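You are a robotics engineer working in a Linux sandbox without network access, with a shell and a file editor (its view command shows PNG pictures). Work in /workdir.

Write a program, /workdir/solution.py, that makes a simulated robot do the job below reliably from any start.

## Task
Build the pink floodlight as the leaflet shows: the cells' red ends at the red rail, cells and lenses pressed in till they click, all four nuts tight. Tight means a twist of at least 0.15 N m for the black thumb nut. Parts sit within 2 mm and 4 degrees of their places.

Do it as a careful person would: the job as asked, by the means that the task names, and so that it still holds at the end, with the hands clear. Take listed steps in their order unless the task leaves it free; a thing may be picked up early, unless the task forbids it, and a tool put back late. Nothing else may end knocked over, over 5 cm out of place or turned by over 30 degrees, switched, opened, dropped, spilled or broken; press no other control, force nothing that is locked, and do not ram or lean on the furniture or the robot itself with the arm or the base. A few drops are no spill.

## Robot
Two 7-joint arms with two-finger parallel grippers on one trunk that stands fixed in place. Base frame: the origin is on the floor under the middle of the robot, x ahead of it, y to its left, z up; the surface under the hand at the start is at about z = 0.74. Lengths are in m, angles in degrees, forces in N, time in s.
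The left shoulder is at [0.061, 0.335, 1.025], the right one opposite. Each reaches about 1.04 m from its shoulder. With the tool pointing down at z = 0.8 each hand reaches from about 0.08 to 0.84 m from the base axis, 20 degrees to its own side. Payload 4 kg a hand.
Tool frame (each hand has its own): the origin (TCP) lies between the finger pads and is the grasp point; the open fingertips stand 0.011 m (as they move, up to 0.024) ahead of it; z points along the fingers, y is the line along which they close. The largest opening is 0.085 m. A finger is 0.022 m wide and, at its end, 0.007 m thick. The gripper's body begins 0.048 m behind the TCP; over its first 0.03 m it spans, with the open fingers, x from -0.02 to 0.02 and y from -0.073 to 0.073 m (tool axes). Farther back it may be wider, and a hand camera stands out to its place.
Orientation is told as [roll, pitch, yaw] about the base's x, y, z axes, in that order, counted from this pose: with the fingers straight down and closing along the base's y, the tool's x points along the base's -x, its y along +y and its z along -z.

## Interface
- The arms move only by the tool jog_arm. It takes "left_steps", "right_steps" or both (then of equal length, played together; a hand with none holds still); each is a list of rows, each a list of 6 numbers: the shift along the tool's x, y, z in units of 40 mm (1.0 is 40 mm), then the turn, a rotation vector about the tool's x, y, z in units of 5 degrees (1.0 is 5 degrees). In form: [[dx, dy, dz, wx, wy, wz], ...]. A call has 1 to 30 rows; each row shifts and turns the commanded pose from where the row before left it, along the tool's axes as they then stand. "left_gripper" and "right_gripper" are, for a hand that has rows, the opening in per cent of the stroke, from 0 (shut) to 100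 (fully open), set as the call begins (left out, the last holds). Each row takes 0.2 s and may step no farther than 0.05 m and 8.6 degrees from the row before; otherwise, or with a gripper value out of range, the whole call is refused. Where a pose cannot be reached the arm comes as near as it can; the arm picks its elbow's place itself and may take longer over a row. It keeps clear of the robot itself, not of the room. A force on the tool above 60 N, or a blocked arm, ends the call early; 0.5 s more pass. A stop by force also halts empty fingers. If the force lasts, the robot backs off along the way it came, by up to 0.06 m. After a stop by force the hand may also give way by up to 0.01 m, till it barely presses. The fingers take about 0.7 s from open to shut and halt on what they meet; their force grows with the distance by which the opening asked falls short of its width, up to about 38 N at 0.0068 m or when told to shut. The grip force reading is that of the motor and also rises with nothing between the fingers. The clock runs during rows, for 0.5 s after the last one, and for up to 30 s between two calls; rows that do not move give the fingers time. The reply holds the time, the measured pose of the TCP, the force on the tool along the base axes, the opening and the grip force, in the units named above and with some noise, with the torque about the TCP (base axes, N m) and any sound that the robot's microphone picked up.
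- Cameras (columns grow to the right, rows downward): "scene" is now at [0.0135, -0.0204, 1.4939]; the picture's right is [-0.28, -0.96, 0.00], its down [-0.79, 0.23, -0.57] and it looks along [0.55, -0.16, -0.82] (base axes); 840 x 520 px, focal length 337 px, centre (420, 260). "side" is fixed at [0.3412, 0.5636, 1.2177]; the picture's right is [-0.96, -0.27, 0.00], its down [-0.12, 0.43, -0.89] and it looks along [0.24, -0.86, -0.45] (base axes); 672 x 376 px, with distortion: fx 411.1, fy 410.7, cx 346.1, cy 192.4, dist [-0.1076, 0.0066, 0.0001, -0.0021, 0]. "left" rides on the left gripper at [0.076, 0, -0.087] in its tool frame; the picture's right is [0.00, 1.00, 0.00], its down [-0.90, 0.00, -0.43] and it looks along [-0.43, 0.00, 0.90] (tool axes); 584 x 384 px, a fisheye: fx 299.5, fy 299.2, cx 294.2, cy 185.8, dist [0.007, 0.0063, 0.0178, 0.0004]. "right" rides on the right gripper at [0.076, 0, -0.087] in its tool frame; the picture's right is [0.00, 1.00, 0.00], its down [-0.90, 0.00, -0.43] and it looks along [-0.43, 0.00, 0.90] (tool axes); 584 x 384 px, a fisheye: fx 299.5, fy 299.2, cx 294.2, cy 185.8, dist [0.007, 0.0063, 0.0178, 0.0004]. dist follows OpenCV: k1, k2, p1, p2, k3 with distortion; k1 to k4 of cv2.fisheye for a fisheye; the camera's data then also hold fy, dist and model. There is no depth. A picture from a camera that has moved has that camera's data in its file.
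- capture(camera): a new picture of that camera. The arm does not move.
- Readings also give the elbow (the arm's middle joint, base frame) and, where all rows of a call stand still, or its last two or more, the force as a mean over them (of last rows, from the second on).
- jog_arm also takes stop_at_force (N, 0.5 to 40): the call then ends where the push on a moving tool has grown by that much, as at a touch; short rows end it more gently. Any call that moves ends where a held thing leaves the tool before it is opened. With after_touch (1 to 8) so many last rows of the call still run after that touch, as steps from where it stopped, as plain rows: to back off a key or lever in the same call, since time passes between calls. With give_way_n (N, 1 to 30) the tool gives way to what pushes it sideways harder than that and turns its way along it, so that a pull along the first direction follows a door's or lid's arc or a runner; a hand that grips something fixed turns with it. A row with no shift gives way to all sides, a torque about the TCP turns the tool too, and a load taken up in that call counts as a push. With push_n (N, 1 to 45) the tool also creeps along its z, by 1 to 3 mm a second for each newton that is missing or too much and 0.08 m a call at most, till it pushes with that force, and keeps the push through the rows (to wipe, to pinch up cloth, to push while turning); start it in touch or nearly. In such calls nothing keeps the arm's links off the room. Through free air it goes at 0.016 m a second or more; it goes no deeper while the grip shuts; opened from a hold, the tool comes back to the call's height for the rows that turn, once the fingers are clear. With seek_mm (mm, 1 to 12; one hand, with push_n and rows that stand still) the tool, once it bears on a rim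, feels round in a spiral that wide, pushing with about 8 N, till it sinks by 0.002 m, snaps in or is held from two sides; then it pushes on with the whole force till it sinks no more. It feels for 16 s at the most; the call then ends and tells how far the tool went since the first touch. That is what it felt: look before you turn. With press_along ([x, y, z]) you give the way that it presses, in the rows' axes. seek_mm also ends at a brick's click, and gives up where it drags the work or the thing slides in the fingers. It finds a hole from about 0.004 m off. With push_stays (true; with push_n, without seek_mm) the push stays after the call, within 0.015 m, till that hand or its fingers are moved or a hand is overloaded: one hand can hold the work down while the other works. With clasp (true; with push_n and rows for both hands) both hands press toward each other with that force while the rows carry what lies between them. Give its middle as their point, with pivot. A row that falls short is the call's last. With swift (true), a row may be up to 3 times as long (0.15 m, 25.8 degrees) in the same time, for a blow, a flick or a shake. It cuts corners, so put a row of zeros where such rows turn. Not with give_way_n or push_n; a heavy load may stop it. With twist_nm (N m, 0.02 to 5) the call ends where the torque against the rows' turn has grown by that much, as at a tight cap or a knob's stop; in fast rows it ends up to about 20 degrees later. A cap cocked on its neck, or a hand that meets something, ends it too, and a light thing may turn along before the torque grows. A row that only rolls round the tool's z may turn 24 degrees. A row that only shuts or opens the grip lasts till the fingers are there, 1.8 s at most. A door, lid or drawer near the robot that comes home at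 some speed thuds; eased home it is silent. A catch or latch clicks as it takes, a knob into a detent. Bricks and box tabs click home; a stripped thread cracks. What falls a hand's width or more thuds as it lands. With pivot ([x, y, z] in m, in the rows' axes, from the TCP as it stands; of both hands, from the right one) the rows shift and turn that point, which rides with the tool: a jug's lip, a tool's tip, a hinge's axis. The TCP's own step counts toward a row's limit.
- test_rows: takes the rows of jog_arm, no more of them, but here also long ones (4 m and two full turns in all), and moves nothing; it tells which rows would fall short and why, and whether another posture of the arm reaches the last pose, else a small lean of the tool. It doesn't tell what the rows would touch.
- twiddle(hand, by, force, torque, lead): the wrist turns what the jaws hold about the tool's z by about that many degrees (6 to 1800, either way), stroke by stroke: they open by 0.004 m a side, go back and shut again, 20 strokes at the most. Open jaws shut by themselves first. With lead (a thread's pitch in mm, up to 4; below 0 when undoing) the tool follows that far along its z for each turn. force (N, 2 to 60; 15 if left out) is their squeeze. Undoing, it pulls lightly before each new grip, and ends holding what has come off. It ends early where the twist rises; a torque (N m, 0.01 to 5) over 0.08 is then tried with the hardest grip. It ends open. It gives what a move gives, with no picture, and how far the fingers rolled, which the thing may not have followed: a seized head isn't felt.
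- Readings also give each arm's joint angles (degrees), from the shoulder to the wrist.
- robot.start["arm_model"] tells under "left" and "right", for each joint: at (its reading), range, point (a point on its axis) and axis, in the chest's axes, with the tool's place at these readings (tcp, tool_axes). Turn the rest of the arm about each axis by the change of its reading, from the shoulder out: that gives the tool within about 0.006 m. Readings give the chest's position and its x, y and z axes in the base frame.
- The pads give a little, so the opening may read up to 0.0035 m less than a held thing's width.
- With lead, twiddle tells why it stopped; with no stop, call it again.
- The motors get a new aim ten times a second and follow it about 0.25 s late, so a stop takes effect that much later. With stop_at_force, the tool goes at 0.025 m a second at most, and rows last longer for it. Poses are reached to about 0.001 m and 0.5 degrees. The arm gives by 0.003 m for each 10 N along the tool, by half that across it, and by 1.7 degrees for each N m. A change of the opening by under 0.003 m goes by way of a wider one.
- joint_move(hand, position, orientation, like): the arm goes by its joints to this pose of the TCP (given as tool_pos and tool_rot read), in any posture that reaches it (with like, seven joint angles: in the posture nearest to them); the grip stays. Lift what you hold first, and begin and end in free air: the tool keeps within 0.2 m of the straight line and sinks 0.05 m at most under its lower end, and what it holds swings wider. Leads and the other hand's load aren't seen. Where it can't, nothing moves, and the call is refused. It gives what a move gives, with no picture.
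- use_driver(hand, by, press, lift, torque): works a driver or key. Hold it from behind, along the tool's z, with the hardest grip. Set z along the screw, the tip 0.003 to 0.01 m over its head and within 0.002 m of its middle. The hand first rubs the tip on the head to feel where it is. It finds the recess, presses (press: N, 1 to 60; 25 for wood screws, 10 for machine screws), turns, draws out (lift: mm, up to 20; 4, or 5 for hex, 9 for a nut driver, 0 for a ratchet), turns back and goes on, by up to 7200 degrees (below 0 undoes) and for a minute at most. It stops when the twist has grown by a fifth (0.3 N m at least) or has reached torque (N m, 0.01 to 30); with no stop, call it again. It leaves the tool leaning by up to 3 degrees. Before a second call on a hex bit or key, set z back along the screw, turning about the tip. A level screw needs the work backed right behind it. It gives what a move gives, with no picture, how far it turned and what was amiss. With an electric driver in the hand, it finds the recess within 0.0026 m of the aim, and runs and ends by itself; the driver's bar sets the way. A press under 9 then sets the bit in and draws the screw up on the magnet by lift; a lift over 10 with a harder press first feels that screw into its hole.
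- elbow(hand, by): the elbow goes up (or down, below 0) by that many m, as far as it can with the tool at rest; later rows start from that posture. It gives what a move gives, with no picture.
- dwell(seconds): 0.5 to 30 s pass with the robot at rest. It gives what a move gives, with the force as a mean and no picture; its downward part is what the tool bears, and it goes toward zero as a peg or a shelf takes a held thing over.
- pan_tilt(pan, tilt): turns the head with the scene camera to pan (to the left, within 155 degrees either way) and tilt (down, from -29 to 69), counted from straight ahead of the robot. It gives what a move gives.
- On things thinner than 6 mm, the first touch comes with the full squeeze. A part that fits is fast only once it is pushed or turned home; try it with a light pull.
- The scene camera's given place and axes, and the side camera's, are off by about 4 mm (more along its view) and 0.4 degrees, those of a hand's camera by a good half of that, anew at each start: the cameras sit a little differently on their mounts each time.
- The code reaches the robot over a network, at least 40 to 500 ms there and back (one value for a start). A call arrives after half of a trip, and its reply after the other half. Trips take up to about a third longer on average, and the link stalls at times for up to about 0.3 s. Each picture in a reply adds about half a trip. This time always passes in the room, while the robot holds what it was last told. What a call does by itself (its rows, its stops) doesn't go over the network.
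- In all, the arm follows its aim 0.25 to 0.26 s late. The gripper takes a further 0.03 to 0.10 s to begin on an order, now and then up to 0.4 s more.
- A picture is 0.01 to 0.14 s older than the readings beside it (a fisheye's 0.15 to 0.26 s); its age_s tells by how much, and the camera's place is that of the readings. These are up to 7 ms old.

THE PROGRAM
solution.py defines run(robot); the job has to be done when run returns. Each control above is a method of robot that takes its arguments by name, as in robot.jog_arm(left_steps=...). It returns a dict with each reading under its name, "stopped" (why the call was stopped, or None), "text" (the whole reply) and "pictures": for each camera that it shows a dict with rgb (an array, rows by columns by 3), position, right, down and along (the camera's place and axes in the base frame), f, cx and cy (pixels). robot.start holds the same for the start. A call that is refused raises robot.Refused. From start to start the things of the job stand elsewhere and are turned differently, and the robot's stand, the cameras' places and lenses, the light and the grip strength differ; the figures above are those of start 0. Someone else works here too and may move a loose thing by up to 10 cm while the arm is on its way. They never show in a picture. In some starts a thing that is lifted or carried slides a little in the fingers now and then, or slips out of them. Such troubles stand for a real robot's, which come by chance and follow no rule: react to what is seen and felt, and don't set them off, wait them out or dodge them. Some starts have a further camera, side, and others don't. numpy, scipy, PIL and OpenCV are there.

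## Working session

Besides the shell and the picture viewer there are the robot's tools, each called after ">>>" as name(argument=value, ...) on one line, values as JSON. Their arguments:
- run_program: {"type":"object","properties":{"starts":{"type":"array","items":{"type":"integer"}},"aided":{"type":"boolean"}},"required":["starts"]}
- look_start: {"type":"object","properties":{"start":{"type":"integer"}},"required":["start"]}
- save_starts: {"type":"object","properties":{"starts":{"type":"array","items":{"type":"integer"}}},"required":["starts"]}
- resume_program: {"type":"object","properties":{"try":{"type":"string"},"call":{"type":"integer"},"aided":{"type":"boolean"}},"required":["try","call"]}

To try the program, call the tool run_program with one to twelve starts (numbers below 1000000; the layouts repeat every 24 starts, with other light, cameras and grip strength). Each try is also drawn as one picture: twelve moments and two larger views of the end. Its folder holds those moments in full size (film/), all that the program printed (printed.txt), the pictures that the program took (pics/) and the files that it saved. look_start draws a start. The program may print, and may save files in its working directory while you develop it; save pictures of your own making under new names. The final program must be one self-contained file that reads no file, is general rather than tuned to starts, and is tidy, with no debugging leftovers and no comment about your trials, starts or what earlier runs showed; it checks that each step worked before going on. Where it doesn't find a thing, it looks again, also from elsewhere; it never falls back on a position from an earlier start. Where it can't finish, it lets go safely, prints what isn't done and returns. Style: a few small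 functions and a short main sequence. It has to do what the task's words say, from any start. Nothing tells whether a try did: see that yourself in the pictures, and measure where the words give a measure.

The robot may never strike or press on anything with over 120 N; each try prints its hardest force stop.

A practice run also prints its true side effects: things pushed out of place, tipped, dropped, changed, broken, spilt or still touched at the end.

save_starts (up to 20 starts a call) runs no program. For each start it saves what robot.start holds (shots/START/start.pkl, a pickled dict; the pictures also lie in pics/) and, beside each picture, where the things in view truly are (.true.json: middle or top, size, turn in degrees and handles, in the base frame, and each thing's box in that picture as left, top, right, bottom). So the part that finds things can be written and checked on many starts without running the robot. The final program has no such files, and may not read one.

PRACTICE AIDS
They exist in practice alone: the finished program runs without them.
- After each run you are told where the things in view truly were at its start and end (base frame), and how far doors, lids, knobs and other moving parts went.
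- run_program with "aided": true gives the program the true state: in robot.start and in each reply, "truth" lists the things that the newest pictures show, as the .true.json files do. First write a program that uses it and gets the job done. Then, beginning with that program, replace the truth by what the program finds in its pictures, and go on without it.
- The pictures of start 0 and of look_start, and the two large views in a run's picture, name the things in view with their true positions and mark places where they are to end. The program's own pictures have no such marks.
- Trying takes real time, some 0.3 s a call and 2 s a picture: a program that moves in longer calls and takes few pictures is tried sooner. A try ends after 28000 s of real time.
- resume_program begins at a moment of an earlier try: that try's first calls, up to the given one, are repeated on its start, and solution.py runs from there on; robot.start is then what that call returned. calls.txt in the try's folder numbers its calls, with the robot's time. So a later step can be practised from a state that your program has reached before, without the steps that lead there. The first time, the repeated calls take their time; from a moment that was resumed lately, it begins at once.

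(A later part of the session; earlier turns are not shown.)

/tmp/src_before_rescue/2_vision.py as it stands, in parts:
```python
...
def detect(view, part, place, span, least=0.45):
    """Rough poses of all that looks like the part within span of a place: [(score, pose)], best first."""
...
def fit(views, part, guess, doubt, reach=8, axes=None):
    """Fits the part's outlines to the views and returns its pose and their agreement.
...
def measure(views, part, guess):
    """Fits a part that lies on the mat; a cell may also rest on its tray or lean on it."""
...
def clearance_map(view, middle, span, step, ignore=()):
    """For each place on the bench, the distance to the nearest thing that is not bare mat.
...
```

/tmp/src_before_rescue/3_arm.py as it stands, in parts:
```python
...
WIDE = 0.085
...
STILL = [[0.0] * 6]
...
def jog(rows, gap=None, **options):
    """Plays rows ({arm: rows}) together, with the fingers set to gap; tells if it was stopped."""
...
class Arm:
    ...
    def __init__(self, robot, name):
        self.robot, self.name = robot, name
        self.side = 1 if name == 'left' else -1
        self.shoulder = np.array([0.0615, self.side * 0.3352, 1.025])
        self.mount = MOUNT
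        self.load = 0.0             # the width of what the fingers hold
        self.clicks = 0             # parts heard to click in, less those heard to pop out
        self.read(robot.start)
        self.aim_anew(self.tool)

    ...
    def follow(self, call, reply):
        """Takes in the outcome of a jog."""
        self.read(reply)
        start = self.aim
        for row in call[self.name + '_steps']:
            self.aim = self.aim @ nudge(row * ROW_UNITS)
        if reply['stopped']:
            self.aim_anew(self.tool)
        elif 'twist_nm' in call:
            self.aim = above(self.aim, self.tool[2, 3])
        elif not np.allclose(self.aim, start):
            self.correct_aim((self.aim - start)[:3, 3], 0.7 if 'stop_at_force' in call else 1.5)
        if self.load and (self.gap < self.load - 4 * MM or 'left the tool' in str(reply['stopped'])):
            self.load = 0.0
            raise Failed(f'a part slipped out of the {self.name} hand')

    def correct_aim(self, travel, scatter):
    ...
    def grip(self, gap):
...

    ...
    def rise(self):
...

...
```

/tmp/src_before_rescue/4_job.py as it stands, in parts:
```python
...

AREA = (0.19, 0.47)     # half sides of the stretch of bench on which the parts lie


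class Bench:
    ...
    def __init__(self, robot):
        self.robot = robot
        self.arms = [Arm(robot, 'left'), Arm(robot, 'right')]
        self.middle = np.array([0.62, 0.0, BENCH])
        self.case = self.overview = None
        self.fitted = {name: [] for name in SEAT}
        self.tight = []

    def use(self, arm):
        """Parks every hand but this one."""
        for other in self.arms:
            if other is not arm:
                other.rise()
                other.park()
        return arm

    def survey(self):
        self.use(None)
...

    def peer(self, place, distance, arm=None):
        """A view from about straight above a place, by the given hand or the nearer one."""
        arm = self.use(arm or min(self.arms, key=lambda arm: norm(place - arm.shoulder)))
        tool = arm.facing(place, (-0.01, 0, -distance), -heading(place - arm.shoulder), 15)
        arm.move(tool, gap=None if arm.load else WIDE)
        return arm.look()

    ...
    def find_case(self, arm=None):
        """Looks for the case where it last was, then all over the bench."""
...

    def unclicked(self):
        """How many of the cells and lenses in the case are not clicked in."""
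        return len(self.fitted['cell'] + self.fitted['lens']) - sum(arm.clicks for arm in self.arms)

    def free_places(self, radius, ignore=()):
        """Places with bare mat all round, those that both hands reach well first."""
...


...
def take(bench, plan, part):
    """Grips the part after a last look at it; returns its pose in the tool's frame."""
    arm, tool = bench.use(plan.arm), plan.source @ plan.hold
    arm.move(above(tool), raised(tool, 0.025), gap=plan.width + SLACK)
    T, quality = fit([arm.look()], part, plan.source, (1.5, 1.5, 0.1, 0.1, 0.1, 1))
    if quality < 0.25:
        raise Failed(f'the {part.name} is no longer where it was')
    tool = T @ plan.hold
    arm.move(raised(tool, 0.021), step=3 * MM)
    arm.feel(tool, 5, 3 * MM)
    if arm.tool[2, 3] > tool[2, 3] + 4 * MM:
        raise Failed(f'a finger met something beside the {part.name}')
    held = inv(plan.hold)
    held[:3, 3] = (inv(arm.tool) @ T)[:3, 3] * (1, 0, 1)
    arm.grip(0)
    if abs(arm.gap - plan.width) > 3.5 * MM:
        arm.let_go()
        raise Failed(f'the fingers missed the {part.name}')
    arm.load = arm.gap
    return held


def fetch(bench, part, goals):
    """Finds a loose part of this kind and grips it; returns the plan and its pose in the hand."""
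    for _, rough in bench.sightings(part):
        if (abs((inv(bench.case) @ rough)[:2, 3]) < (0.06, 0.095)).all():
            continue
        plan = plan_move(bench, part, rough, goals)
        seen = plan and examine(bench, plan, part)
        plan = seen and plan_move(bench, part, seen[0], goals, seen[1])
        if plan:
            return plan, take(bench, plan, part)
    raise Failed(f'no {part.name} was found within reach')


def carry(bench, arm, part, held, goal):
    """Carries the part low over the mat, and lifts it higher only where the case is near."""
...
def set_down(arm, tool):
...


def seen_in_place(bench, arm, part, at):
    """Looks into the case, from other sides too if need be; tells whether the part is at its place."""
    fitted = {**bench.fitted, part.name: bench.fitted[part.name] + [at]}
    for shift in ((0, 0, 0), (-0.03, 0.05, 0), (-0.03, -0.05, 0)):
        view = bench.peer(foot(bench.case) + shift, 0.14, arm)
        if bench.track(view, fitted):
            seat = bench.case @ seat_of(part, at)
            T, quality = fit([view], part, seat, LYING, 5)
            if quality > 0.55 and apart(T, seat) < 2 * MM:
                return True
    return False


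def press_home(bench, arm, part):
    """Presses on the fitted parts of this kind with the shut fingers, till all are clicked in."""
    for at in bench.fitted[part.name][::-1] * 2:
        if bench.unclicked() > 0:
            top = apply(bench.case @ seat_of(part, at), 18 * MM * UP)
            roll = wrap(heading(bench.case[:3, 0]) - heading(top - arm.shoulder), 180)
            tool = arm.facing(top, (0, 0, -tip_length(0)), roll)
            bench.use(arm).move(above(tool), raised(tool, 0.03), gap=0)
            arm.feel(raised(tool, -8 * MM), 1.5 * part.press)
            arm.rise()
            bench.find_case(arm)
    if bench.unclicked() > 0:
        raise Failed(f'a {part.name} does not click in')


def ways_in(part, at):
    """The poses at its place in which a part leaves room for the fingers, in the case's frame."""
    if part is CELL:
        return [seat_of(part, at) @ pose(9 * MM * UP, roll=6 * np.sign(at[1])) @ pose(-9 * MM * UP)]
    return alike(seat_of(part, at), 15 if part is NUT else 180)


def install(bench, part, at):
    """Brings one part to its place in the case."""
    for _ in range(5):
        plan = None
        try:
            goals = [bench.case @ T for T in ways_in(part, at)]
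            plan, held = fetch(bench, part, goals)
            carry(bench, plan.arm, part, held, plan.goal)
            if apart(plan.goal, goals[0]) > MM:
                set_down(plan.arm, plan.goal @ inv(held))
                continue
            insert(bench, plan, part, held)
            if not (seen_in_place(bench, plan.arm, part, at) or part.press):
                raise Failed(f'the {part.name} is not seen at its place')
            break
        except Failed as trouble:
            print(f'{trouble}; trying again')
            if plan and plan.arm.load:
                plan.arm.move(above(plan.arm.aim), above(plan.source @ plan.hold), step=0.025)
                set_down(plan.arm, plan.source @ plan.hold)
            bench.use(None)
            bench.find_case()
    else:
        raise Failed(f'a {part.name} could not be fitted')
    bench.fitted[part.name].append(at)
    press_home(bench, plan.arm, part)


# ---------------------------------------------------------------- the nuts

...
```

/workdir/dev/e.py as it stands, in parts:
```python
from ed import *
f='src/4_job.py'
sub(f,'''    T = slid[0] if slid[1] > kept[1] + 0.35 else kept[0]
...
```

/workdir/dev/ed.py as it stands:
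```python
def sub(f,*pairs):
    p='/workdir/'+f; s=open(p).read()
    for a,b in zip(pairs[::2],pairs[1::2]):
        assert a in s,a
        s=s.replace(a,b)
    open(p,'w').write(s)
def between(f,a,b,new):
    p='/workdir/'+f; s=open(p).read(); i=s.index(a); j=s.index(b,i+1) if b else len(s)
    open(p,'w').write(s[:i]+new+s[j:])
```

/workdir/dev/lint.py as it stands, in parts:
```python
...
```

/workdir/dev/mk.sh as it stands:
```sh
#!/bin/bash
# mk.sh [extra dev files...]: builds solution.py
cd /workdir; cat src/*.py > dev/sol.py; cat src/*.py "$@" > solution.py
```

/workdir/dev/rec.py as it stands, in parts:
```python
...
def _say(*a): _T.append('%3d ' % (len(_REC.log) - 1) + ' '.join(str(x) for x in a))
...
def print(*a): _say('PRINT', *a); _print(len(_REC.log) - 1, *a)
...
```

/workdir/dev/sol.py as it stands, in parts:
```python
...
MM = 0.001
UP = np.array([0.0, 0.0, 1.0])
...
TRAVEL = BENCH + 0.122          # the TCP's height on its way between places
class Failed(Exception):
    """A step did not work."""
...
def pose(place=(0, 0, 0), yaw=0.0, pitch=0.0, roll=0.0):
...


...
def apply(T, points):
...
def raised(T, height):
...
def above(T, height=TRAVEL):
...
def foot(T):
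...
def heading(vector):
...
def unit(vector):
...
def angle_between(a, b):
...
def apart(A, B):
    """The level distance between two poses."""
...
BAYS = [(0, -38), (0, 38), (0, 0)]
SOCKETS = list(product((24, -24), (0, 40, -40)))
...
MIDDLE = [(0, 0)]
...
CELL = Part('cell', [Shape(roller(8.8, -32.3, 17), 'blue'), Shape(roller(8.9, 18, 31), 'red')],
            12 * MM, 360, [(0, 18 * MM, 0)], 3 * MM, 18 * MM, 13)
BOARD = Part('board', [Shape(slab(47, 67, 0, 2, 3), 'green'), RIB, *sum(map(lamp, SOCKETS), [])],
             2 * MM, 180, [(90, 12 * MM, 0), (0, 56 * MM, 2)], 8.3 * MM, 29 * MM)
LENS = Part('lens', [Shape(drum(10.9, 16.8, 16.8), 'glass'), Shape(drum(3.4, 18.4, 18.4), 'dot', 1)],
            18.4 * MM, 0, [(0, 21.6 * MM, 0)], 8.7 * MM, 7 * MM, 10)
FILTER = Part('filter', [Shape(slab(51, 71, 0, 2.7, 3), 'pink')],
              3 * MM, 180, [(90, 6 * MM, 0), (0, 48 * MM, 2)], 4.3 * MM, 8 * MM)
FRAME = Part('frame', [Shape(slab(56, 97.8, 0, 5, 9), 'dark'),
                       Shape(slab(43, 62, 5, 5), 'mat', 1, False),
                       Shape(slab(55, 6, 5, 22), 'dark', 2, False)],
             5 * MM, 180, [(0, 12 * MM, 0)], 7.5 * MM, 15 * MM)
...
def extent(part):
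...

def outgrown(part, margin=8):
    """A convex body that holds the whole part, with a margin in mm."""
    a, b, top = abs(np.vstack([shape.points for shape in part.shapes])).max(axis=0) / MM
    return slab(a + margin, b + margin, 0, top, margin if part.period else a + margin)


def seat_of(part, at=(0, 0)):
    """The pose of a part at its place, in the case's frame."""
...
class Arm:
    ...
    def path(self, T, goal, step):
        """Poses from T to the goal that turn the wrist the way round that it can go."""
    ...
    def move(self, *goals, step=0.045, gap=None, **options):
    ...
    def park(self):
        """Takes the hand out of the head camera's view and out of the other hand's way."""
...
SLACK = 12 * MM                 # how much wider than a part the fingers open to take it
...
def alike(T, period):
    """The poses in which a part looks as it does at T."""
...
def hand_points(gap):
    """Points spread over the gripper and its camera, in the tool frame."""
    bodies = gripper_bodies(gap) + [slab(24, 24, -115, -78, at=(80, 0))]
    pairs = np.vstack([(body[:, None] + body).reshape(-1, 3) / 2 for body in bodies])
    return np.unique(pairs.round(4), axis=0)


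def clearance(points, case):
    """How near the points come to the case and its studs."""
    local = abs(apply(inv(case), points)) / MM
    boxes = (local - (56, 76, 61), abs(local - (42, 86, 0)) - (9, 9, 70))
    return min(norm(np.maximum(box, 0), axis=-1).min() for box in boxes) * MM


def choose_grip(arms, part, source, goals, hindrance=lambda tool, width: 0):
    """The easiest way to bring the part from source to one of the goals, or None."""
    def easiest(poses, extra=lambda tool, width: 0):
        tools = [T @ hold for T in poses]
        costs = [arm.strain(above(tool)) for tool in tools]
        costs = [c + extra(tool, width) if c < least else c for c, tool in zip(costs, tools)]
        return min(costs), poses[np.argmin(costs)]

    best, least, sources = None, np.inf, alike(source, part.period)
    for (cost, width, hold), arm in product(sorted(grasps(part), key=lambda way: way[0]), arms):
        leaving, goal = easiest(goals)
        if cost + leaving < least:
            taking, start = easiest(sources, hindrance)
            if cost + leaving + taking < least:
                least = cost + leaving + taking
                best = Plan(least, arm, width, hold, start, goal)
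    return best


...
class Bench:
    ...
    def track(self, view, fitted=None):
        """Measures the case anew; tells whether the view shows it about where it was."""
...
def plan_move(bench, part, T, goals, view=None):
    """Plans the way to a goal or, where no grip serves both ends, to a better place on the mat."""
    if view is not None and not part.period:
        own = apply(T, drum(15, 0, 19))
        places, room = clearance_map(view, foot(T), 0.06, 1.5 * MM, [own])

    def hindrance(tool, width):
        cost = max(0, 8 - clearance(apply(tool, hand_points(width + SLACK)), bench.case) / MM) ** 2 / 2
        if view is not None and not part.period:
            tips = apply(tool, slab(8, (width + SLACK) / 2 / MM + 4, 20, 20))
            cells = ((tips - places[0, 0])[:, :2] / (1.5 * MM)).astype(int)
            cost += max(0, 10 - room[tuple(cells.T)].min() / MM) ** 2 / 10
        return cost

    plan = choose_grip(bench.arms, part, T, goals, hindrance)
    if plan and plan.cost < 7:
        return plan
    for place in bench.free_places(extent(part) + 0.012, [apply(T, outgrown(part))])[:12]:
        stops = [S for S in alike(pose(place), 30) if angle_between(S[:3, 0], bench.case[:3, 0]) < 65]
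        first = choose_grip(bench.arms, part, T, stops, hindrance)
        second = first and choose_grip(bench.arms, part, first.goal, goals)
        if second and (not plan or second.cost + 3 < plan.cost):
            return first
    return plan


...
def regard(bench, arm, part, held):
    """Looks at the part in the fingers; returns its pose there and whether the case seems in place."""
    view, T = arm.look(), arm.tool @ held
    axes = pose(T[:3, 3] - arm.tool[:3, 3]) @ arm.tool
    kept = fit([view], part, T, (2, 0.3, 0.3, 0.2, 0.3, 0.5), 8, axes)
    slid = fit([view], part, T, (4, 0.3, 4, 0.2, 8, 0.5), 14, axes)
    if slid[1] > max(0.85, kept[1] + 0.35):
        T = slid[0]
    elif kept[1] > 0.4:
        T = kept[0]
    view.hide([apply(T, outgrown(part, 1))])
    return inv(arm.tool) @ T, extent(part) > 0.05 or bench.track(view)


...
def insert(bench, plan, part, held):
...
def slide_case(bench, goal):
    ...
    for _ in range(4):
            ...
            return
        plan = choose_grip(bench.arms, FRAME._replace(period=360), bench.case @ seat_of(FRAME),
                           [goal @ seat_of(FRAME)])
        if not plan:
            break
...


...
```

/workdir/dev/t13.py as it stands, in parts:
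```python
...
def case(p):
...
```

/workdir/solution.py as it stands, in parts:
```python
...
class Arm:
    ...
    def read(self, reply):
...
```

```bash
cd /workdir/dev && python - <<'E'
from ed import *
between('src/2_vision.py','def recognise(','def clearance_map(','''def distinct(fits):
    """The poses of the good ones among the fits, each thing once, best first."""
    found = []
    for T, quality in sorted(fits, key=lambda result: -result[1]):
        if quality > 0.6 and all(apart(T, other) > 0.017 for other in found):
            found.append(T)
    return found


def recognise(view, part, place, span):
    """The fitted poses of all parts of this kind that lie on the mat within span of a place."""
    return distinct(measure([view], part, rough) for _, rough in detect(view, part, place, span, 0.35))


def recognise_fallen(views, part, place, span):
    """As recognise, but from several views, for parts that may lie tilted or on top of things."""
    fits = []
    for height in (0, 0.02, 0.04, 0.06):
        for _, T in detect(views[0], part, place + height * UP, span, 0.3):
            for reach in (min(24, extent(part) / MM), 12, 6):
                T, quality = fit(views, part, T, (10, 10, 15, 10 * (part is not CELL), 10, 10), reach)
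            fits.append((T, quality))
    return distinct(fits)


''')
E
cd .. && dev/mk.sh dev/rec.py && python dev/t35.py lens nut cell frame board filter
```

```text
0:50 cell 169 5s *2mm t11/169 q0.89
0:72 cell 62 5s *1mm t23/62 q0.95 | 1mm t8/171 q0.94
0:96 lens 180 1s 
0:119 nut 0 2s *115mm t13/0 q0.76
0:142 nut 0 2s *174mm t1/0 q0.99
0:164 board 0 2s *1mm t0/0 q0.98
0:186 filter 0 1s *1mm t0/0 q1.00
1:72 lens 47 3s *64mm t25/47 q0.67 | *70mm t27/47 q0.69 | *31mm t26/47 q0.65 | *60mm t37/47 q0.64
1:94 lens 23 3s *1mm t22/23 q0.99 | *34mm t24/23 q0.71 | 68mm t27/47 q0.68 | 32mm t24/47 q0.73 | *61mm t30/23 q0.68
1:118 lens 90 2s 1mm t2/0 q0.92 | 0mm t3/0 q0.89
1:140 filter 13 2s *1mm t13/13 q1.00
1:162 frame 22 1s *2mm t21/22 q0.76
2:67 cell 93 5s *2mm t38/93 q0.91
2:89 board 1 3s *2mm t1/1 q1.00
2:361 frame 0 1s 
2:383 nut 62 4s 
2:430 nut 62 4s 
6:50 cell 85 5s *1mm t4/85 q0.97
6:73 cell 19 5s 1mm t11/54 q0.99 | *1mm t19/19 q0.94
6:96 lens 90 1s 1mm t3/0 q0.97 | 0mm t3/0 q0.98
6:119 nut 0 1s 
6:160 nut 62 3s *102mm t61/62 q0.62 | 103mm t27/0 q0.54
7:74 lens 91 3s 1mm t3/0 q0.94 | 1mm t1/0 q0.81 | *51mm t24/91 q0.79 | *45mm t25/91 q0.73 | *81mm t24/91 q0.74 | 51mm t22/0 q0.71 | 62mm t31/0 q0.68
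7:96 lens 151 3s 1mm t4/0 q0.80 | 49mm t22/91 q0.75 | 48mm t21/91 q0.74 | *34mm t23/151 q0.75 | *62mm t34/151 q0.65
7:120 lens 180 1s 1mm t4/0 q0.98 | 6mm t1/0 q1.00 | 0mm t1/0 q0.98
7:142 filter 8 1s *0mm t8/8 q1.00
7:164 frame 20 1s *1mm t20/20 q0.90
8:50 cell 23 5s *1mm t1/23 q0.90
8:72 board 0 2s *1mm t0/0 q0.98
8:116 frame 8 1s *1mm t8/8 q0.81
8:138 nut 172 2s 
8:160 nut 172 2s 
9:50 cell 171 5s *2mm t8/171 q0.94
9:72 cell 136 5s *1mm t18/136 q0.93 | 2mm t7/172 q0.88
9:95 lens 90 2s 1mm t3/0 q1.00 | 1mm t2/0 q0.92
9:118 nut 180 1s *4mm t12/180 q0.75
9:141 nut 0 3s *194mm t4/0 q0.83
9:177 filter 24 1s *1mm t24/24 q1.00
10:72 lens 29 3s *1mm t26/29 q0.95 | *83mm t28/29 q0.70 | *63mm t28/29 q0.66 | *34mm t25/29 q0.67 | *62mm t28/29 q0.62 | *32mm t16/29 q0.60
10:105 lens 90 2s 1mm t2/0 q0.96
10:127 filter 7 1s *1mm t7/7 q1.00
10:149 frame 17 1s *0mm t17/17 q0.85
```

```bash
cd /workdir/dev && python - <<'E'
from ed import *
sub('src/2_vision.py','def distinct(fits):','def distinct(fits, least=0.6):','if quality > 0.6 and all(apart(T, other) > 0.017','if quality > least and all(apart(T, other) > 0.017',
'''            fits.append((T, quality))
    return distinct(fits)''','''            fits.append((T, quality))
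    return distinct(fits, 0.6 if is_plate(part) else 0.82)''')
sub('src/1_parts.py','''def outgrown(''','''def is_plate(part):
    """Whether the part is large enough to hide the case."""
    return extent(part) > 0.05


def rolled(T, angle):
    """The pose of a cell at T after a turn about its own axis."""
    return T @ pose(9 * MM * UP, roll=angle) @ pose(-9 * MM * UP)


def outgrown(''')
sub('src/3_arm.py','''    pairs = np.vstack([(body[:, None] + body).reshape(-1, 3) / 2 for body in bodies])
    return np.unique(pairs.round(4), axis=0)''','''    mixes = [(body[:, None] * share + body * (1 - share)).reshape(-1, 3)
             for body, share in product(bodies, (0.25, 0.5))]
    return np.unique(np.vstack(mixes).round(3), axis=0)''',
'''    """How near the points come to the case and its studs."""
    local = abs(apply(inv(case), points)) / MM
    boxes = (local - (56, 76, 61), abs(local - (42, 86, 0)) - (9, 9, 70))
    return min(norm(np.maximum(box, 0), axis=-1).min() for box in boxes) * MM''','''    """How near the points come to the case's walls and studs."""
    local = abs(apply(inv(case), points)) / MM
    boxes = (((53, 0, 0), (5, 76, 56)), ((0, 72, 0), (56, 4, 56)), ((42, 86, 0), (9, 9, 70)))
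    return min(norm(np.maximum(abs(local - middle) - half, 0), axis=-1).min() for middle, half in boxes) * MM''',
'''def choose_grip(arms, part, source, goals,''','''def choose_grip(arms, part, sources, goals,''',
'from source to one of the goals','from one of the sources to one of the goals',
'best, least, sources = None, np.inf, alike(source, part.period)','best, least = None, np.inf')
sub('src/4_job.py','choose_grip(bench.arms, part, T, goals, hindrance)','choose_grip(bench.arms, part, alike(T, part.period), goals, hindrance)',
'choose_grip(bench.arms, part, T, stops, hindrance)','choose_grip(bench.arms, part, alike(T, part.period), stops, hindrance)',
'choose_grip(bench.arms, part, first.goal, goals)','choose_grip(bench.arms, part, alike(first.goal, part.period), goals)',
'''choose_grip(bench.arms, FRAME._replace(period=360), bench.case @ seat_of(FRAME),
                           [goal @ seat_of(FRAME)])''','''choose_grip(bench.arms, FRAME, [bench.case @ seat_of(FRAME)], [goal @ seat_of(FRAME)])''',
'extent(part) > 0.05 or bench.track(view)','is_plate(part) or bench.track(view)')
E
cd .. && dev/mk.sh dev/rec.py && python - <<'E'
import sys; sys.path.insert(0,'dev')
from sol import *
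import time
print(len(hand_points(0.03)))
t=time.time()
for i in range(1000): clearance(hand_points(0.03),np.eye(4))
print(time.time()-t)
E
```

```text
1100
0.14015913009643555
```

```bash
cd /workdir/dev && python - <<'E'
from ed import *
f='src/4_job.py'
sub(f,'''AREA = (0.19, 0.47)     # half sides of the stretch of bench on which the parts lie
''','''AREA = (0.19, 0.47)     # half sides of the stretch of bench on which the parts lie
SIDES = [(0, 0, 0), (-0.03, 0.055, 0), (-0.03, -0.055, 0)]     # shifts for three views of one place
''',
'''        self.case = self.overview = None
''','''        self.case = self.overview = self.working = None
''',
'''                other.park()
        return arm
''','''                other.park()
        self.working = arm or self.working
        return arm
''',
'''    for shift in ((0, 0, 0), (-0.03, 0.05, 0), (-0.03, -0.05, 0)):''','''    for shift in SIDES:''',
'''    arm, tool = bench.use(plan.arm), plan.source @ plan.hold
    arm.move(above(tool), raised(tool, 0.025), gap=plan.width + SLACK)
''','''    arm, tool = bench.use(plan.arm), plan.source @ plan.hold
    back = unit(UP - tool[2, 1] * tool[:3, 1])
    near = pose(0.025 * back) @ tool
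    arm.move(above(near, max(TRAVEL, near[2, 3] + 0.03)), near, gap=plan.width + SLACK)
''',
'''arm.move(raised(tool, 0.021), step=3 * MM)''','''arm.move(pose(0.021 * back) @ tool, step=3 * MM)''',
'''[seat_of(part, at) @ pose(9 * MM * UP, roll=6 * np.sign(at[1])) @ pose(-9 * MM * UP)]''','''[rolled(seat_of(part, at), 6 * np.sign(at[1]))]''')
between(f,'def install(','# ---------------------------------------------------------------- the nuts','''def bring(bench, plan, part, held, at):
    """Carries out the plan for the held part; tells whether that took it all the way to its place."""
    carry(bench, plan.arm, part, held, plan.goal)
    if apart(plan.goal, bench.case @ seat_of(part, at)) > 2 * MM:
        set_down(plan.arm, plan.goal @ inv(held))
        return False
    insert(bench, plan, part, held)
    if not (seen_in_place(bench, plan.arm, part, at) or bench.unclicked() < 0):
        raise Failed(f'the {part.name} is not seen at its place')
    return True


def lay_back(arm, tool):
    arm.move(above(arm.aim, TRAVEL + 0.05), above(tool, TRAVEL + 0.05), step=0.02)
    set_down(arm, tool)


def retrieve(bench, part, T, home):
    """Takes a fallen part from where it lies to its former place or another one on the mat."""
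    def hindrance(tool, width):
        room = clearance(apply(tool, hand_points(width + SLACK)), bench.case) / MM
        return max(0, 5 - room) ** 2 + (angle_between(-UP, tool[:3, 2]) / 15) ** 2 if room else np.inf

    sources = [rolled(T, angle) for angle in range(-24, 25, 6)] if part is CELL else alike(T, part.period)
    bench.survey()
    places = bench.free_places(extent(part) + 0.012)[:3]
    goals = alike(home, 180) + [S for place in places for S in alike(pose(place), 60)]
    plan = choose_grip(bench.arms, part, sources, goals, hindrance)
    if not plan:
        raise Failed(f'the fallen {part.name} cannot be gripped')
    held = take(bench, plan, part)
    lay_back(plan.arm, plan.goal @ inv(held))


def lies_at(part, T, goal, tolerance):
    corners = part.shapes[0].points
    return any(abs(apply(S, corners) - apply(goal, corners)).max() < tolerance for S in alike(T, part.period))


def recover(bench, plan, part, at):
    """Gets the part back onto the mat after a mishap; tells whether it has come to lie at its place instead."""
    arm, place = bench.working, foot(bench.working.tool)
    if arm.load:
        lay_back(arm, plan.source @ plan.hold)
        return False
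    if not is_plate(part):
        bench.find_case(arm)
    views = [bench.peer(place + shift, 0.14 + 0.8 * extent(part), arm) for shift in SIDES]
    filled = [bench.case @ seat_of(part, other) for other in bench.fitted[part.name]]
    for T in recognise_fallen(views, part, place, 0.09):
        if lies_at(part, T, bench.case @ seat_of(part, at), 3 * MM):
            return True
        flat = lies_at(part, T, pose(foot(T), heading(T[:3, 0])), 4 * MM)
        if not flat and all(norm((T - seat)[:3, 3]) > 0.012 for seat in filled):
            retrieve(bench, part, T, plan.source)
            break
    return False


def install(bench, part, at):
    """Brings one part to its place in the case."""
    plan, mishap = None, False
    for _ in range(7):
        try:
            if mishap:
                if plan and recover(bench, plan, part, at):
                    break
                bench.find_case()
            mishap = False
            plan, held = fetch(bench, part, [bench.case @ T for T in ways_in(part, at)])
            if bring(bench, plan, part, held, at):
                break
        except Failed as trouble:
            print(f'{trouble}; trying again')
            mishap = True
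    else:
        raise Failed(f'a {part.name} could not be fitted')
    bench.fitted[part.name].append(at)
    press_home(bench, plan.arm, part)


''')
E
cd .. && dev/mk.sh dev/rec.py && python dev/lint.py
```

```text
unused ['_restore']
```

```bash
cd /workdir/dev && python - <<'E'
from ed import *
f='src/4_job.py'
sub('src/3_arm.py','''        self.clicks = 0 ''','''        self.spot = None            # the place over which they last held something
        self.clicks = 0 ''',
'''        if self.load and (self.gap < self.load - 4 * MM or 'left the tool' in str(reply['stopped'])):
            self.load = 0.0
            raise Failed(f'a part slipped out of the {self.name} hand')
''','''        if self.load:
            self.spot = foot(self.tool)
            if self.gap < self.load - 4 * MM or 'left the tool' in str(reply['stopped']):
                self.load = 0.0
                raise Failed(f'a part slipped out of the {self.name} hand')
''')
sub(f,'''        self.case = self.overview = self.working = None
''','''        self.case = self.overview = None
        self.holder = None          # the arm that last held a part
''','''        self.working = arm or self.working
''','',
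'''        arm.move(tool, gap=None if arm.load else WIDE)
''','''        arm.rise()
        arm.move(tool, gap=None if arm.load else WIDE)
''',
'''    arm.load = arm.gap
''','''    bench.holder, arm.load = arm, arm.gap
''',
'''    def unclicked(self):''','''    def over_case(self, T):
        return (abs((inv(self.case) @ T)[:2, 3]) < (0.06, 0.095)).all()

    def unclicked(self):''',
'''        if (abs((inv(bench.case) @ rough)[:2, 3]) < (0.06, 0.095)).all():''','''        if bench.over_case(rough):''',
'''    arm, place = bench.working, foot(bench.working.tool)
''','''    arm, place = bench.holder, bench.holder.spot
''',
'''        flat = lies_at(part, T, pose(foot(T), heading(T[:3, 0])), 4 * MM)
        if not flat and all(norm((T - seat)[:3, 3]) > 0.012 for seat in filled):
''','''        flat = lies_at(part, T, pose(foot(T), heading(T[:3, 0])), 3 * MM)
        astray = not flat if is_plate(part) else bench.over_case(T)
        if astray and all(norm((T - seat)[:3, 3]) > 0.012 for seat in filled):
''')
E
cat > x3.py <<'E'


import os, re
_seed = int(re.search(r'start(\d+)', os.getcwd()).group(1)); _rng = np.random.default_rng(_seed)
_todo = {'cell': int(_rng.integers(3)), 'board': 0, 'filter': 0, 'frame': 0}
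STEPS = [(CELL, BAYS), (BOARD, MIDDLE), (LENS, SOCKETS[:1]), (FILTER, MIDDLE), (FRAME, MIDDLE)]
_carry = carry
def carry(bench, arm, part, held, goal):
    if _todo.get(part.name) != len(bench.fitted[part.name]) or not bench.over_case(goal): return _carry(bench, arm, part, held, goal)
    del _todo[part.name]
    way = unit(foot(arm.tool @ held) - foot(goal)); d = _rng.uniform(0, 0.04 if part is CELL else 0.11)
    _carry(bench, arm, part, held, pose(d * way) @ goal @ pose(yaw=_rng.uniform(-1, 1) * d * 200))
    _say('DROP', part.name, *foot(arm.tool @ held).round(4))
    arm.load = 0; arm.grip(arm.gap + 0.008); jog({arm: STILL * 3})
    raise Failed('dropped %s %d mm off' % (part.name, d * 1000))
E
cd .. && dev/mk.sh dev/x3.py dev/rec.py && python dev/lint.py
```

```text
unused ['_restore']
```

```bash
cd /workdir && echo "def fasten(bench): pass" >> dev/x3.py && dev/mk.sh dev/x3.py dev/rec.py && python -c "import ast;ast.parse(open('solution.py').read())"
```

```text
(no output)
```

>>> run_program(starts=[0,2,3,4,5,6,12,14], aided=true)

```text
start 0: the program ran to its end; ended at 537 s after 297 calls; force stops 0; side effects: none; picture: runs/025_start0/film.png
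truly, at the start (base frame, m): floodlight case middle [0.683, -0.193, 0.775], turned -90.0 degrees; lamp board middle [0.528, -0.495, 0.748], turned 178.0 degrees; pink filter middle [0.72, -0.426, 0.746], turned -92.0 degrees; front frame middle [0.711, 0.03, 0.751], turned -86.0 degrees; lithium cell middle [0.483, 0.124, 0.749], turned -128.0 degrees; lithium cell middle [0.582, 0.067, 0.759], turned 91.0 degrees; lithium cell middle [0.49, 0.013, 0.749], turned 53.0 degrees; lamp lens middle [0.492, -0.092, 0.749], turned 11.0 degrees; lamp lens middle [0.471, -0.289, 0.749], turned -162.0 degrees; lamp lens middle [0.472, -0.186, 0.749], turned -113.0 degrees; lamp lens middle [0.557, -0.064, 0.749], turned -95.0 degrees; lamp lens middle [0.547, -0.123, 0.749], turned 150.0 degrees; lamp lens middle [0.578, -0.223, 0.749], turned -78.0 degrees; black thumb nut middle [0.485, -0.238, 0.748], turned -116.0 degrees; black thumb nut middle [0.479, -0.351, 0.748], turned -104.0 degrees; black thumb nut middle [0.622, -0.337, 0.748], turned -64.0 degrees
truly, at the end (base frame, m): floodlight case middle [0.683, -0.194, 0.775], turned -90.0 degrees; lamp board middle [0.682, -0.193, 0.776], turned -90.0 degrees; pink filter middle [0.682, -0.193, 0.796], turned 90.0 degrees; front frame middle [0.683, -0.194, 0.807], turned -90.0 degrees; lithium cell middle [0.683, -0.194, 0.757], turned -90.0 degrees; lithium cell middle [0.683, -0.156, 0.757], turned -90.0 degrees; lithium cell middle [0.683, -0.232, 0.757], turned -90.0 degrees; lamp lens middle [0.492, -0.092, 0.749], turned 11.0 degrees; lamp lens middle [0.706, -0.193, 0.779], turned -173.0 degrees; lamp lens middle [0.472, -0.186, 0.749], turned -113.0 degrees; lamp lens middle [0.557, -0.064, 0.749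], turned -95.0 degrees; lamp lens middle [0.547, -0.123, 0.749], turned 150.0 degrees; lamp lens middle [0.578, -0.223, 0.749], turned -78.0 degrees; black thumb nut middle [0.485, -0.238, 0.748], turned -116.0 degrees; black thumb nut middle [0.479, -0.351, 0.748], turned -104.0 degrees; black thumb nut middle [0.622, -0.337, 0.748], turned -64.0 degrees
94 dropped cell 10 mm off; trying again
154 dropped board 1 mm off; trying again
196 dropped filter 100 mm off; trying again
253 dropped frame 80 mm off; trying again
296 Not done: 4 x nut to tighten
real 773 cpu 27

start 2: the program ran to its end; ended at 577 s after 336 calls; force stops 0; side effects: none; picture: runs/025_start2/film.png
truly, at the start (base frame, m): floodlight case middle [0.721, -0.022, 0.775], turned -80.0 degrees; lamp board middle [0.571, -0.35, 0.748], turned -24.0 degrees; pink filter middle [0.753, -0.27, 0.746], turned -43.0 degrees; front frame middle [0.747, 0.214, 0.751], turned -83.0 degrees; lithium cell middle [0.523, 0.3, 0.749], turned -20.0 degrees; lithium cell middle [0.619, 0.234, 0.759], turned 90.0 degrees; lithium cell middle [0.619, 0.192, 0.759], turned -90.0 degrees; lamp lens middle [0.553, 0.134, 0.749], turned -37.0 degrees; lamp lens middle [0.531, 0.081, 0.749], turned -89.0 degrees; lamp lens middle [0.483, -0.111, 0.749], turned -153.0 degrees; lamp lens middle [0.535, 0.008, 0.749], turned 111.0 degrees; lamp lens middle [0.58, 0.06, 0.749], turned -39.0 degrees; lamp lens middle [0.635, -0.098, 0.749], turned -97.0 degrees; black thumb nut middle [0.529, -0.064, 0.748], turned -90.0 degrees; black thumb nut middle [0.521, -0.175, 0.748], turned -116.0 degrees; black thumb nut middle [0.587, -0.064, 0.748], turned -90.0 degrees
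truly, at the end (base frame, m): floodlight case middle [0.72, -0.024, 0.775], turned -79.0 degrees; lamp board middle [0.721, -0.025, 0.776], turned 101.0 degrees; pink filter middle [0.721, -0.025, 0.796], turned -79.0 degrees; front frame middle [0.721, -0.025, 0.807], turned -79.0 degrees; lithium cell middle [0.713, 0.013, 0.757], turned -79.0 degrees; lithium cell middle [0.728, -0.061, 0.757], turned -79.0 degrees; lithium cell middle [0.72, -0.024, 0.757], turned -80.0 degrees; lamp lens middle [0.745, -0.02, 0.779], turned -69.0 degrees; lamp lens middle [0.531, 0.081, 0.749], turned -89.0 degrees; lamp lens middle [0.483, -0.111, 0.749], turned -153.0 degrees; lamp lens middle [0.535, 0.008, 0.749], turned 111.0 degrees; lamp lens middle [0.58, 0.06, 0.749], turned -39.0 degrees; lamp lens middle [0.635, -0.098, 0.749], turned -97.0 degrees; black thumb nut middle [0.529, -0.064, 0.748], turned -90.0 degrees; black thumb nut middle [0.521, -0.175, 0.748], turned -116.0 degrees; black thumb nut middle [0.587, -0.064, 0.748], turned -90.0 degrees
94 dropped cell 11 mm off; trying again
155 dropped board 10 mm off; trying again
234 dropped filter 80 mm off; trying again
291 dropped frame 6 mm off; trying again
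335 Not done: 4 x nut to tighten
real 791 cpu 29

start 3: the program ran to its end; ended at 572 s after 351 calls; force stops 0; side effects: none; picture: runs/025_start3/film.png
truly, at the start (base frame, m): floodlight case middle [0.719, -0.158, 0.775], turned -90.0 degrees; lamp board middle [0.572, -0.446, 0.748], turned 99.0 degrees; pink filter middle [0.769, -0.39, 0.746], turned 142.0 degrees; front frame middle [0.759, 0.067, 0.751], turned -90.0 degrees; lithium cell middle [0.517, 0.168, 0.749], turned 174.0 degrees; lithium cell middle [0.622, 0.149, 0.759], turned 110.0 degrees; lithium cell middle [0.606, 0.054, 0.755], turned 164.0 degrees; lamp lens middle [0.502, -0.203, 0.749], turned 40.0 degrees; lamp lens middle [0.51, -0.05, 0.749], turned 83.0 degrees; lamp lens middle [0.549, 0.006, 0.749], turned -73.0 degrees; lamp lens middle [0.625, -0.022, 0.749], turned -57.0 degrees; lamp lens middle [0.589, -0.062, 0.749], turned -61.0 degrees; lamp lens middle [0.55, -0.147, 0.749], turned -53.0 degrees; black thumb nut middle [0.55, -0.271, 0.748], turned -151.0 degrees; black thumb nut middle [0.515, -0.337, 0.748], turned 97.0 degrees; black thumb nut middle [0.585, -0.217, 0.748], turned -99.0 degrees
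truly, at the end (base frame, m): floodlight case middle [0.719, -0.157, 0.775], turned -90.0 degrees; lamp board middle [0.72, -0.157, 0.776], turned -90.0 degrees; pink filter middle [0.72, -0.158, 0.796], turned -90.0 degrees; front frame middle [0.72, -0.157, 0.807], turned -90.0 degrees; lithium cell middle [0.72, -0.195, 0.757], turned -90.0 degrees; lithium cell middle [0.719, -0.157, 0.757], turned -90.0 degrees; lithium cell middle [0.719, -0.119, 0.757], turned -90.0 degrees; lamp lens middle [0.502, -0.203, 0.749], turned 40.0 degrees; lamp lens middle [0.51, -0.05, 0.749], turned 83.0 degrees; lamp lens middle [0.549, 0.006, 0.749], turned -73.0 degrees; lamp lens middle [0.744, -0.157, 0.779], turned -72.0 degrees; lamp lens middle [0.589, -0.062, 0.749], turned -61.0 degrees; lamp lens middle [0.55, -0.147, 0.749], turned -53.0 degrees; black thumb nut middle [0.55, -0.271, 0.748], turned -151.0 degrees; black thumb nut middle [0.515, -0.337, 0.748], turned 97.0 degrees; black thumb nut middle [0.585, -0.217, 0.748], turned -99.0 degrees
111 dropped cell 9 mm off; trying again
171 dropped board 64 mm off; trying again
250 dropped filter 47 mm off; trying again
307 dropped frame 17 mm off; trying again
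350 Not done: 4 x nut to tighten
real 787 cpu 33

start 4: the program ran to its end; ended at 361 s after 210 calls; force stops 0; side effects: none; picture: runs/025_start4/film.png
truly, at the start (base frame, m): floodlight case middle [0.754, 0.019, 0.775], turned -90.0 degrees; lamp board middle [0.616, -0.322, 0.748], turned 116.0 degrees; pink filter middle [0.794, -0.206, 0.746], turned -90.0 degrees; front frame middle [0.781, 0.237, 0.751], turned -84.0 degrees; lithium cell middle [0.562, 0.338, 0.749], turned -126.0 degrees; lithium cell middle [0.543, 0.244, 0.749], turned -176.0 degrees; lithium cell middle [0.656, 0.272, 0.759], turned -70.0 degrees; lamp lens middle [0.521, 0.187, 0.749], turned 126.0 degrees; lamp lens middle [0.56, 0.154, 0.749], turned 144.0 degrees; lamp lens middle [0.586, -0.13, 0.749], turned -58.0 degrees; lamp lens middle [0.632, 0.184, 0.749], turned -90.0 degrees; lamp lens middle [0.667, 0.137, 0.749], turned -151.0 degrees; lamp lens middle [0.628, -0.014, 0.749], turned -66.0 degrees; black thumb nut middle [0.554, -0.053, 0.748], turned -33.0 degrees; black thumb nut middle [0.665, -0.107, 0.748], turned 145.0 degrees; black thumb nut middle [0.578, 0.083, 0.748], turned -52.0 degrees
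truly, at the end (base frame, m): floodlight case middle [0.755, 0.019, 0.775], turned -90.0 degrees; lamp board middle [0.757, 0.017, 0.797], turned 92.0 degrees; pink filter middle [0.794, -0.206, 0.746], turned -90.0 degrees; front frame middle [0.781, 0.237, 0.751], turned -84.0 degrees; lithium cell middle [0.755, 0.057, 0.757], turned 90.0 degrees; lithium cell middle [0.756, -0.019, 0.757], turned -90.0 degrees; lithium cell middle [0.755, 0.019, 0.757], turned 90.0 degrees; lamp lens middle [0.521, 0.187, 0.749], turned 126.0 degrees; lamp lens middle [0.56, 0.154, 0.749], turned 144.0 degrees; lamp lens middle [0.586, -0.13, 0.749], turned -58.0 degrees; lamp lens middle [0.632, 0.184, 0.749], turned -90.0 degrees; lamp lens middle [0.667, 0.137, 0.749], turned -151.0 degrees; lamp lens middle [0.628, -0.014, 0.749], turned -66.0 degrees; black thumb nut middle [0.554, -0.053, 0.748], turned -33.0 degrees; black thumb nut middle [0.665, -0.107, 0.748], turned 145.0 degrees; black thumb nut middle [0.578, 0.083, 0.748], turned -52.0 degrees
95 dropped cell 20 mm off; trying again
156 dropped board 8 mm off; trying again
164 the fallen board cannot be gripped; trying again
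172 the fallen board cannot be gripped; trying again
180 the fallen board cannot be gripped; trying again
188 the fallen board cannot be gripped; trying again
196 the fallen board cannot be gripped; trying again
204 the fallen board cannot be gripped; trying again
204 Stopped: a board could not be fitted
208 Not done: 1 x board to fit, 1 x lens to fit, 1 x filter to fit, 1 x frame to fit, 4 x nut to tighten
real 555 cpu 33

start 5: the program ran to its end; ended at 622 s after 395 calls; force stops 0; side effects: none; picture: runs/025_start5/film.png
truly, at the start (base frame, m): floodlight case middle [0.754, -0.123, 0.775], turned -90.0 degrees; lamp board middle [0.649, -0.348, 0.748], turned -90.0 degrees; pink filter middle [0.794, -0.348, 0.746], turned -90.0 degrees; front frame middle [0.794, 0.102, 0.751], turned -90.0 degrees; lithium cell middle [0.568, 0.185, 0.749], turned -1.0 degrees; lithium cell middle [0.648, 0.14, 0.759], turned 84.0 degrees; lithium cell middle [0.565, 0.092, 0.749], turned -29.0 degrees; lamp lens middle [0.53, 0.01, 0.749], turned 65.0 degrees; lamp lens middle [0.521, -0.086, 0.749], turned 10.0 degrees; lamp lens middle [0.57, -0.035, 0.749], turned -97.0 degrees; lamp lens middle [0.666, -0.005, 0.749], turned -68.0 degrees; lamp lens middle [0.622, -0.058, 0.749], turned -90.0 degrees; lamp lens middle [0.648, -0.13, 0.749], turned -62.0 degrees; black thumb nut middle [0.553, -0.17, 0.748], turned -97.0 degrees; black thumb nut middle [0.527, -0.229, 0.748], turned -99.0 degrees; black thumb nut middle [0.622, -0.171, 0.748], turned -90.0 degrees
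truly, at the end (base frame, m): floodlight case middle [0.753, -0.123, 0.775], turned -90.0 degrees; lamp board middle [0.753, -0.122, 0.776], turned -90.0 degrees; pink filter middle [0.753, -0.122, 0.796], turned -90.0 degrees; front frame middle [0.752, -0.123, 0.807], turned -90.0 degrees; lithium cell middle [0.753, -0.161, 0.757], turned -90.0 degrees; lithium cell middle [0.753, -0.084, 0.757], turned -90.0 degrees; lithium cell middle [0.753, -0.122, 0.757], turned 90.0 degrees; lamp lens middle [0.53, 0.01, 0.749], turned 65.0 degrees; lamp lens middle [0.521, -0.086, 0.749], turned 10.0 degrees; lamp lens middle [0.57, -0.035, 0.749], turned -97.0 degrees; lamp lens middle [0.777, -0.122, 0.779], turned -69.0 degrees; lamp lens middle [0.622, -0.058, 0.749], turned -90.0 degrees; lamp lens middle [0.648, -0.13, 0.749], turned -62.0 degrees; black thumb nut middle [0.553, -0.17, 0.748], turned -97.0 degrees; black thumb nut middle [0.527, -0.229, 0.748], turned -99.0 degrees; black thumb nut middle [0.622, -0.171, 0.748], turned -90.0 degrees
128 dropped cell 32 mm off; trying again
188 dropped board 31 mm off; trying again
267 dropped filter 42 mm off; trying again
341 dropped frame 4 mm off; trying again
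351 the frame is no longer where it was; trying again
394 Not done: 4 x nut to tighten
real 926 cpu 38

start 6: the program ran to its end; ended at 275 s after 138 calls; force stops 0; side effects: none; picture: runs/025_start6/film.png
truly, at the start (base frame, m): floodlight case middle [0.719, -0.087, 0.775], turned -90.0 degrees; lamp board middle [0.579, -0.349, 0.748], turned -93.0 degrees; pink filter middle [0.761, -0.322, 0.746], turned -87.0 degrees; front frame middle [0.764, 0.182, 0.751], turned -103.0 degrees; lithium cell middle [0.53, 0.233, 0.749], turned 158.0 degrees; lithium cell middle [0.619, 0.163, 0.759], turned 90.0 degrees; lithium cell middle [0.619, 0.121, 0.759], turned -90.0 degrees; lamp lens middle [0.473, 0.081, 0.749], turned -50.0 degrees; lamp lens middle [0.556, 0.043, 0.749], turned -106.0 degrees; lamp lens middle [0.533, -0.054, 0.749], turned -68.0 degrees; lamp lens middle [0.658, 0.06, 0.749], turned -128.0 degrees; lamp lens middle [0.552, -0.125, 0.749], turned -82.0 degrees; lamp lens middle [0.598, -0.059, 0.749], turned -99.0 degrees; black thumb nut middle [0.516, -0.189, 0.748], turned 19.0 degrees; black thumb nut middle [0.481, -0.141, 0.748], turned -159.0 degrees; black thumb nut middle [0.642, -0.188, 0.748], turned -66.0 degrees
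truly, at the end (base frame, m): floodlight case middle [0.72, -0.087, 0.775], turned -90.0 degrees; lamp board middle [0.579, -0.349, 0.748], turned -93.0 degrees; pink filter middle [0.761, -0.322, 0.746], turned -87.0 degrees; front frame middle [0.764, 0.182, 0.751], turned -103.0 degrees; lithium cell middle [0.72, -0.125, 0.757], turned -90.0 degrees; lithium cell middle [0.709, -0.033, 0.764], turned -25.0 degrees; lithium cell middle [0.619, 0.121, 0.759], turned -90.0 degrees; lamp lens middle [0.473, 0.081, 0.749], turned -50.0 degrees; lamp lens middle [0.556, 0.043, 0.749], turned -106.0 degrees; lamp lens middle [0.533, -0.054, 0.749], turned -68.0 degrees; lamp lens middle [0.658, 0.06, 0.749], turned -128.0 degrees; lamp lens middle [0.552, -0.125, 0.749], turned -82.0 degrees; lamp lens middle [0.598, -0.059, 0.749], turned -99.0 degrees; black thumb nut middle [0.516, -0.189, 0.748], turned 19.0 degrees; black thumb nut middle [0.481, -0.141, 0.748], turned -159.0 degrees; black thumb nut middle [0.642, -0.188, 0.748], turned -66.0 degrees
72 dropped cell 13 mm off; trying again
82 the fallen cell cannot be gripped; trying again
92 the fallen cell cannot be gripped; trying again
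102 the fallen cell cannot be gripped; trying again
112 the fallen cell cannot be gripped; trying again
122 the fallen cell cannot be gripped; trying again
132 the fallen cell cannot be gripped; trying again
132 Stopped: a cell could not be fitted
136 Not done: 2 x cell to fit, 1 x board to fit, 1 x lens to fit, 1 x filter to fit, 1 x frame to fit, 4 x nut to tighten
real 409 cpu 34

start 12: the program ran to its end; ended at 656 s after 392 calls; force stops 0; side effects: none; picture: runs/025_start12/film.png
truly, at the start (base frame, m): floodlight case middle [0.754, -0.193, 0.775], turned -90.0 degrees; lamp board middle [0.644, -0.431, 0.748], turned -75.0 degrees; pink filter middle [0.795, -0.419, 0.746], turned -95.0 degrees; front frame middle [0.794, 0.032, 0.751], turned -90.0 degrees; lithium cell middle [0.57, 0.163, 0.749], turned -52.0 degrees; lithium cell middle [0.553, -0.003, 0.749], turned 55.0 degrees; lithium cell middle [0.67, -0.045, 0.749], turned 56.0 degrees; lamp lens middle [0.504, -0.098, 0.749], turned -94.0 degrees; lamp lens middle [0.56, -0.083, 0.749], turned -162.0 degrees; lamp lens middle [0.564, -0.175, 0.749], turned -81.0 degrees; lamp lens middle [0.622, -0.059, 0.749], turned 117.0 degrees; lamp lens middle [0.59, -0.124, 0.749], turned -80.0 degrees; lamp lens middle [0.658, -0.104, 0.749], turned -95.0 degrees; black thumb nut middle [0.539, -0.214, 0.748], turned -111.0 degrees; black thumb nut middle [0.554, -0.319, 0.748], turned 21.0 degrees; black thumb nut middle [0.603, -0.256, 0.748], turned -101.0 degrees
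truly, at the end (base frame, m): floodlight case middle [0.756, -0.193, 0.775], turned -91.0 degrees; lamp board middle [0.756, -0.193, 0.776], turned 89.0 degrees; pink filter middle [0.756, -0.193, 0.796], turned -91.0 degrees; front frame middle [0.756, -0.192, 0.807], turned -91.0 degrees; lithium cell middle [0.756, -0.193, 0.757], turned -91.0 degrees; lithium cell middle [0.756, -0.155, 0.757], turned -91.0 degrees; lithium cell middle [0.755, -0.231, 0.757], turned -90.0 degrees; lamp lens middle [0.504, -0.098, 0.749], turned -94.0 degrees; lamp lens middle [0.56, -0.083, 0.749], turned -162.0 degrees; lamp lens middle [0.564, -0.175, 0.749], turned -81.0 degrees; lamp lens middle [0.622, -0.059, 0.749], turned 117.0 degrees; lamp lens middle [0.59, -0.124, 0.749], turned -80.0 degrees; lamp lens middle [0.78, -0.193, 0.779], turned -105.0 degrees; black thumb nut middle [0.539, -0.214, 0.748], turned -111.0 degrees; black thumb nut middle [0.554, -0.319, 0.748], turned 21.0 degrees; black thumb nut middle [0.603, -0.256, 0.748], turned -101.0 degrees
71 dropped cell 37 mm off; trying again
129 a part slipped out of the right hand; trying again
177 dropped board 19 mm off; trying again
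256 dropped filter 25 mm off; trying again
270 a part slipped out of the right hand; trying again
303 a part slipped out of the right hand; trying again
348 dropped frame 12 mm off; trying again
391 Not done: 4 x nut to tighten
real 926 cpu 40

start 14: the program ran to its end; ended at 539 s after 341 calls; force stops 0; side effects: none; picture: runs/025_start14/film.png
truly, at the start (base frame, m): floodlight case middle [0.719, -0.016, 0.775], turned -90.0 degrees; lamp board middle [0.603, -0.261, 0.748], turned -92.0 degrees; pink filter middle [0.76, -0.243, 0.746], turned -91.0 degrees; front frame middle [0.744, 0.216, 0.751], turned -93.0 degrees; lithium cell middle [0.601, 0.333, 0.749], turned -37.0 degrees; lithium cell middle [0.521, 0.256, 0.749], turned 115.0 degrees; lithium cell middle [0.629, 0.171, 0.759], turned -91.0 degrees; lamp lens middle [0.525, 0.173, 0.749], turned 97.0 degrees; lamp lens middle [0.56, 0.056, 0.749], turned -56.0 degrees; lamp lens middle [0.504, 0.025, 0.749], turned -56.0 degrees; lamp lens middle [0.581, 0.098, 0.749], turned -93.0 degrees; lamp lens middle [0.62, 0.076, 0.749], turned 138.0 degrees; lamp lens middle [0.586, 0.002, 0.749], turned -68.0 degrees; black thumb nut middle [0.516, -0.054, 0.748], turned 32.0 degrees; black thumb nut middle [0.519, -0.135, 0.748], turned 27.0 degrees; black thumb nut middle [0.555, -0.088, 0.748], turned -85.0 degrees
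truly, at the end (base frame, m): floodlight case middle [0.717, -0.016, 0.775], turned -90.0 degrees; lamp board middle [0.718, -0.016, 0.776], turned -90.0 degrees; pink filter middle [0.716, -0.015, 0.796], turned -90.0 degrees; front frame middle [0.718, -0.016, 0.807], turned -90.0 degrees; lithium cell middle [0.717, 0.022, 0.757], turned -90.0 degrees; lithium cell middle [0.717, -0.054, 0.757], turned 90.0 degrees; lithium cell middle [0.717, -0.016, 0.757], turned -90.0 degrees; lamp lens middle [0.525, 0.173, 0.749], turned 97.0 degrees; lamp lens middle [0.56, 0.056, 0.749], turned -56.0 degrees; lamp lens middle [0.504, 0.025, 0.749], turned -56.0 degrees; lamp lens middle [0.742, -0.016, 0.779], turned -140.0 degrees; lamp lens middle [0.62, 0.076, 0.749], turned 138.0 degrees; lamp lens middle [0.586, 0.002, 0.749], turned -68.0 degrees; black thumb nut middle [0.516, -0.054, 0.748], turned 32.0 degrees; black thumb nut middle [0.519, -0.135, 0.748], turned 27.0 degrees; black thumb nut middle [0.555, -0.088, 0.748], turned -85.0 degrees
49 dropped cell 14 mm off; trying again
156 dropped board 94 mm off; trying again
235 dropped filter 60 mm off; trying again
296 dropped frame 78 mm off; trying again
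340 Not done: 4 x nut to tighten
real 801 cpu 29
```

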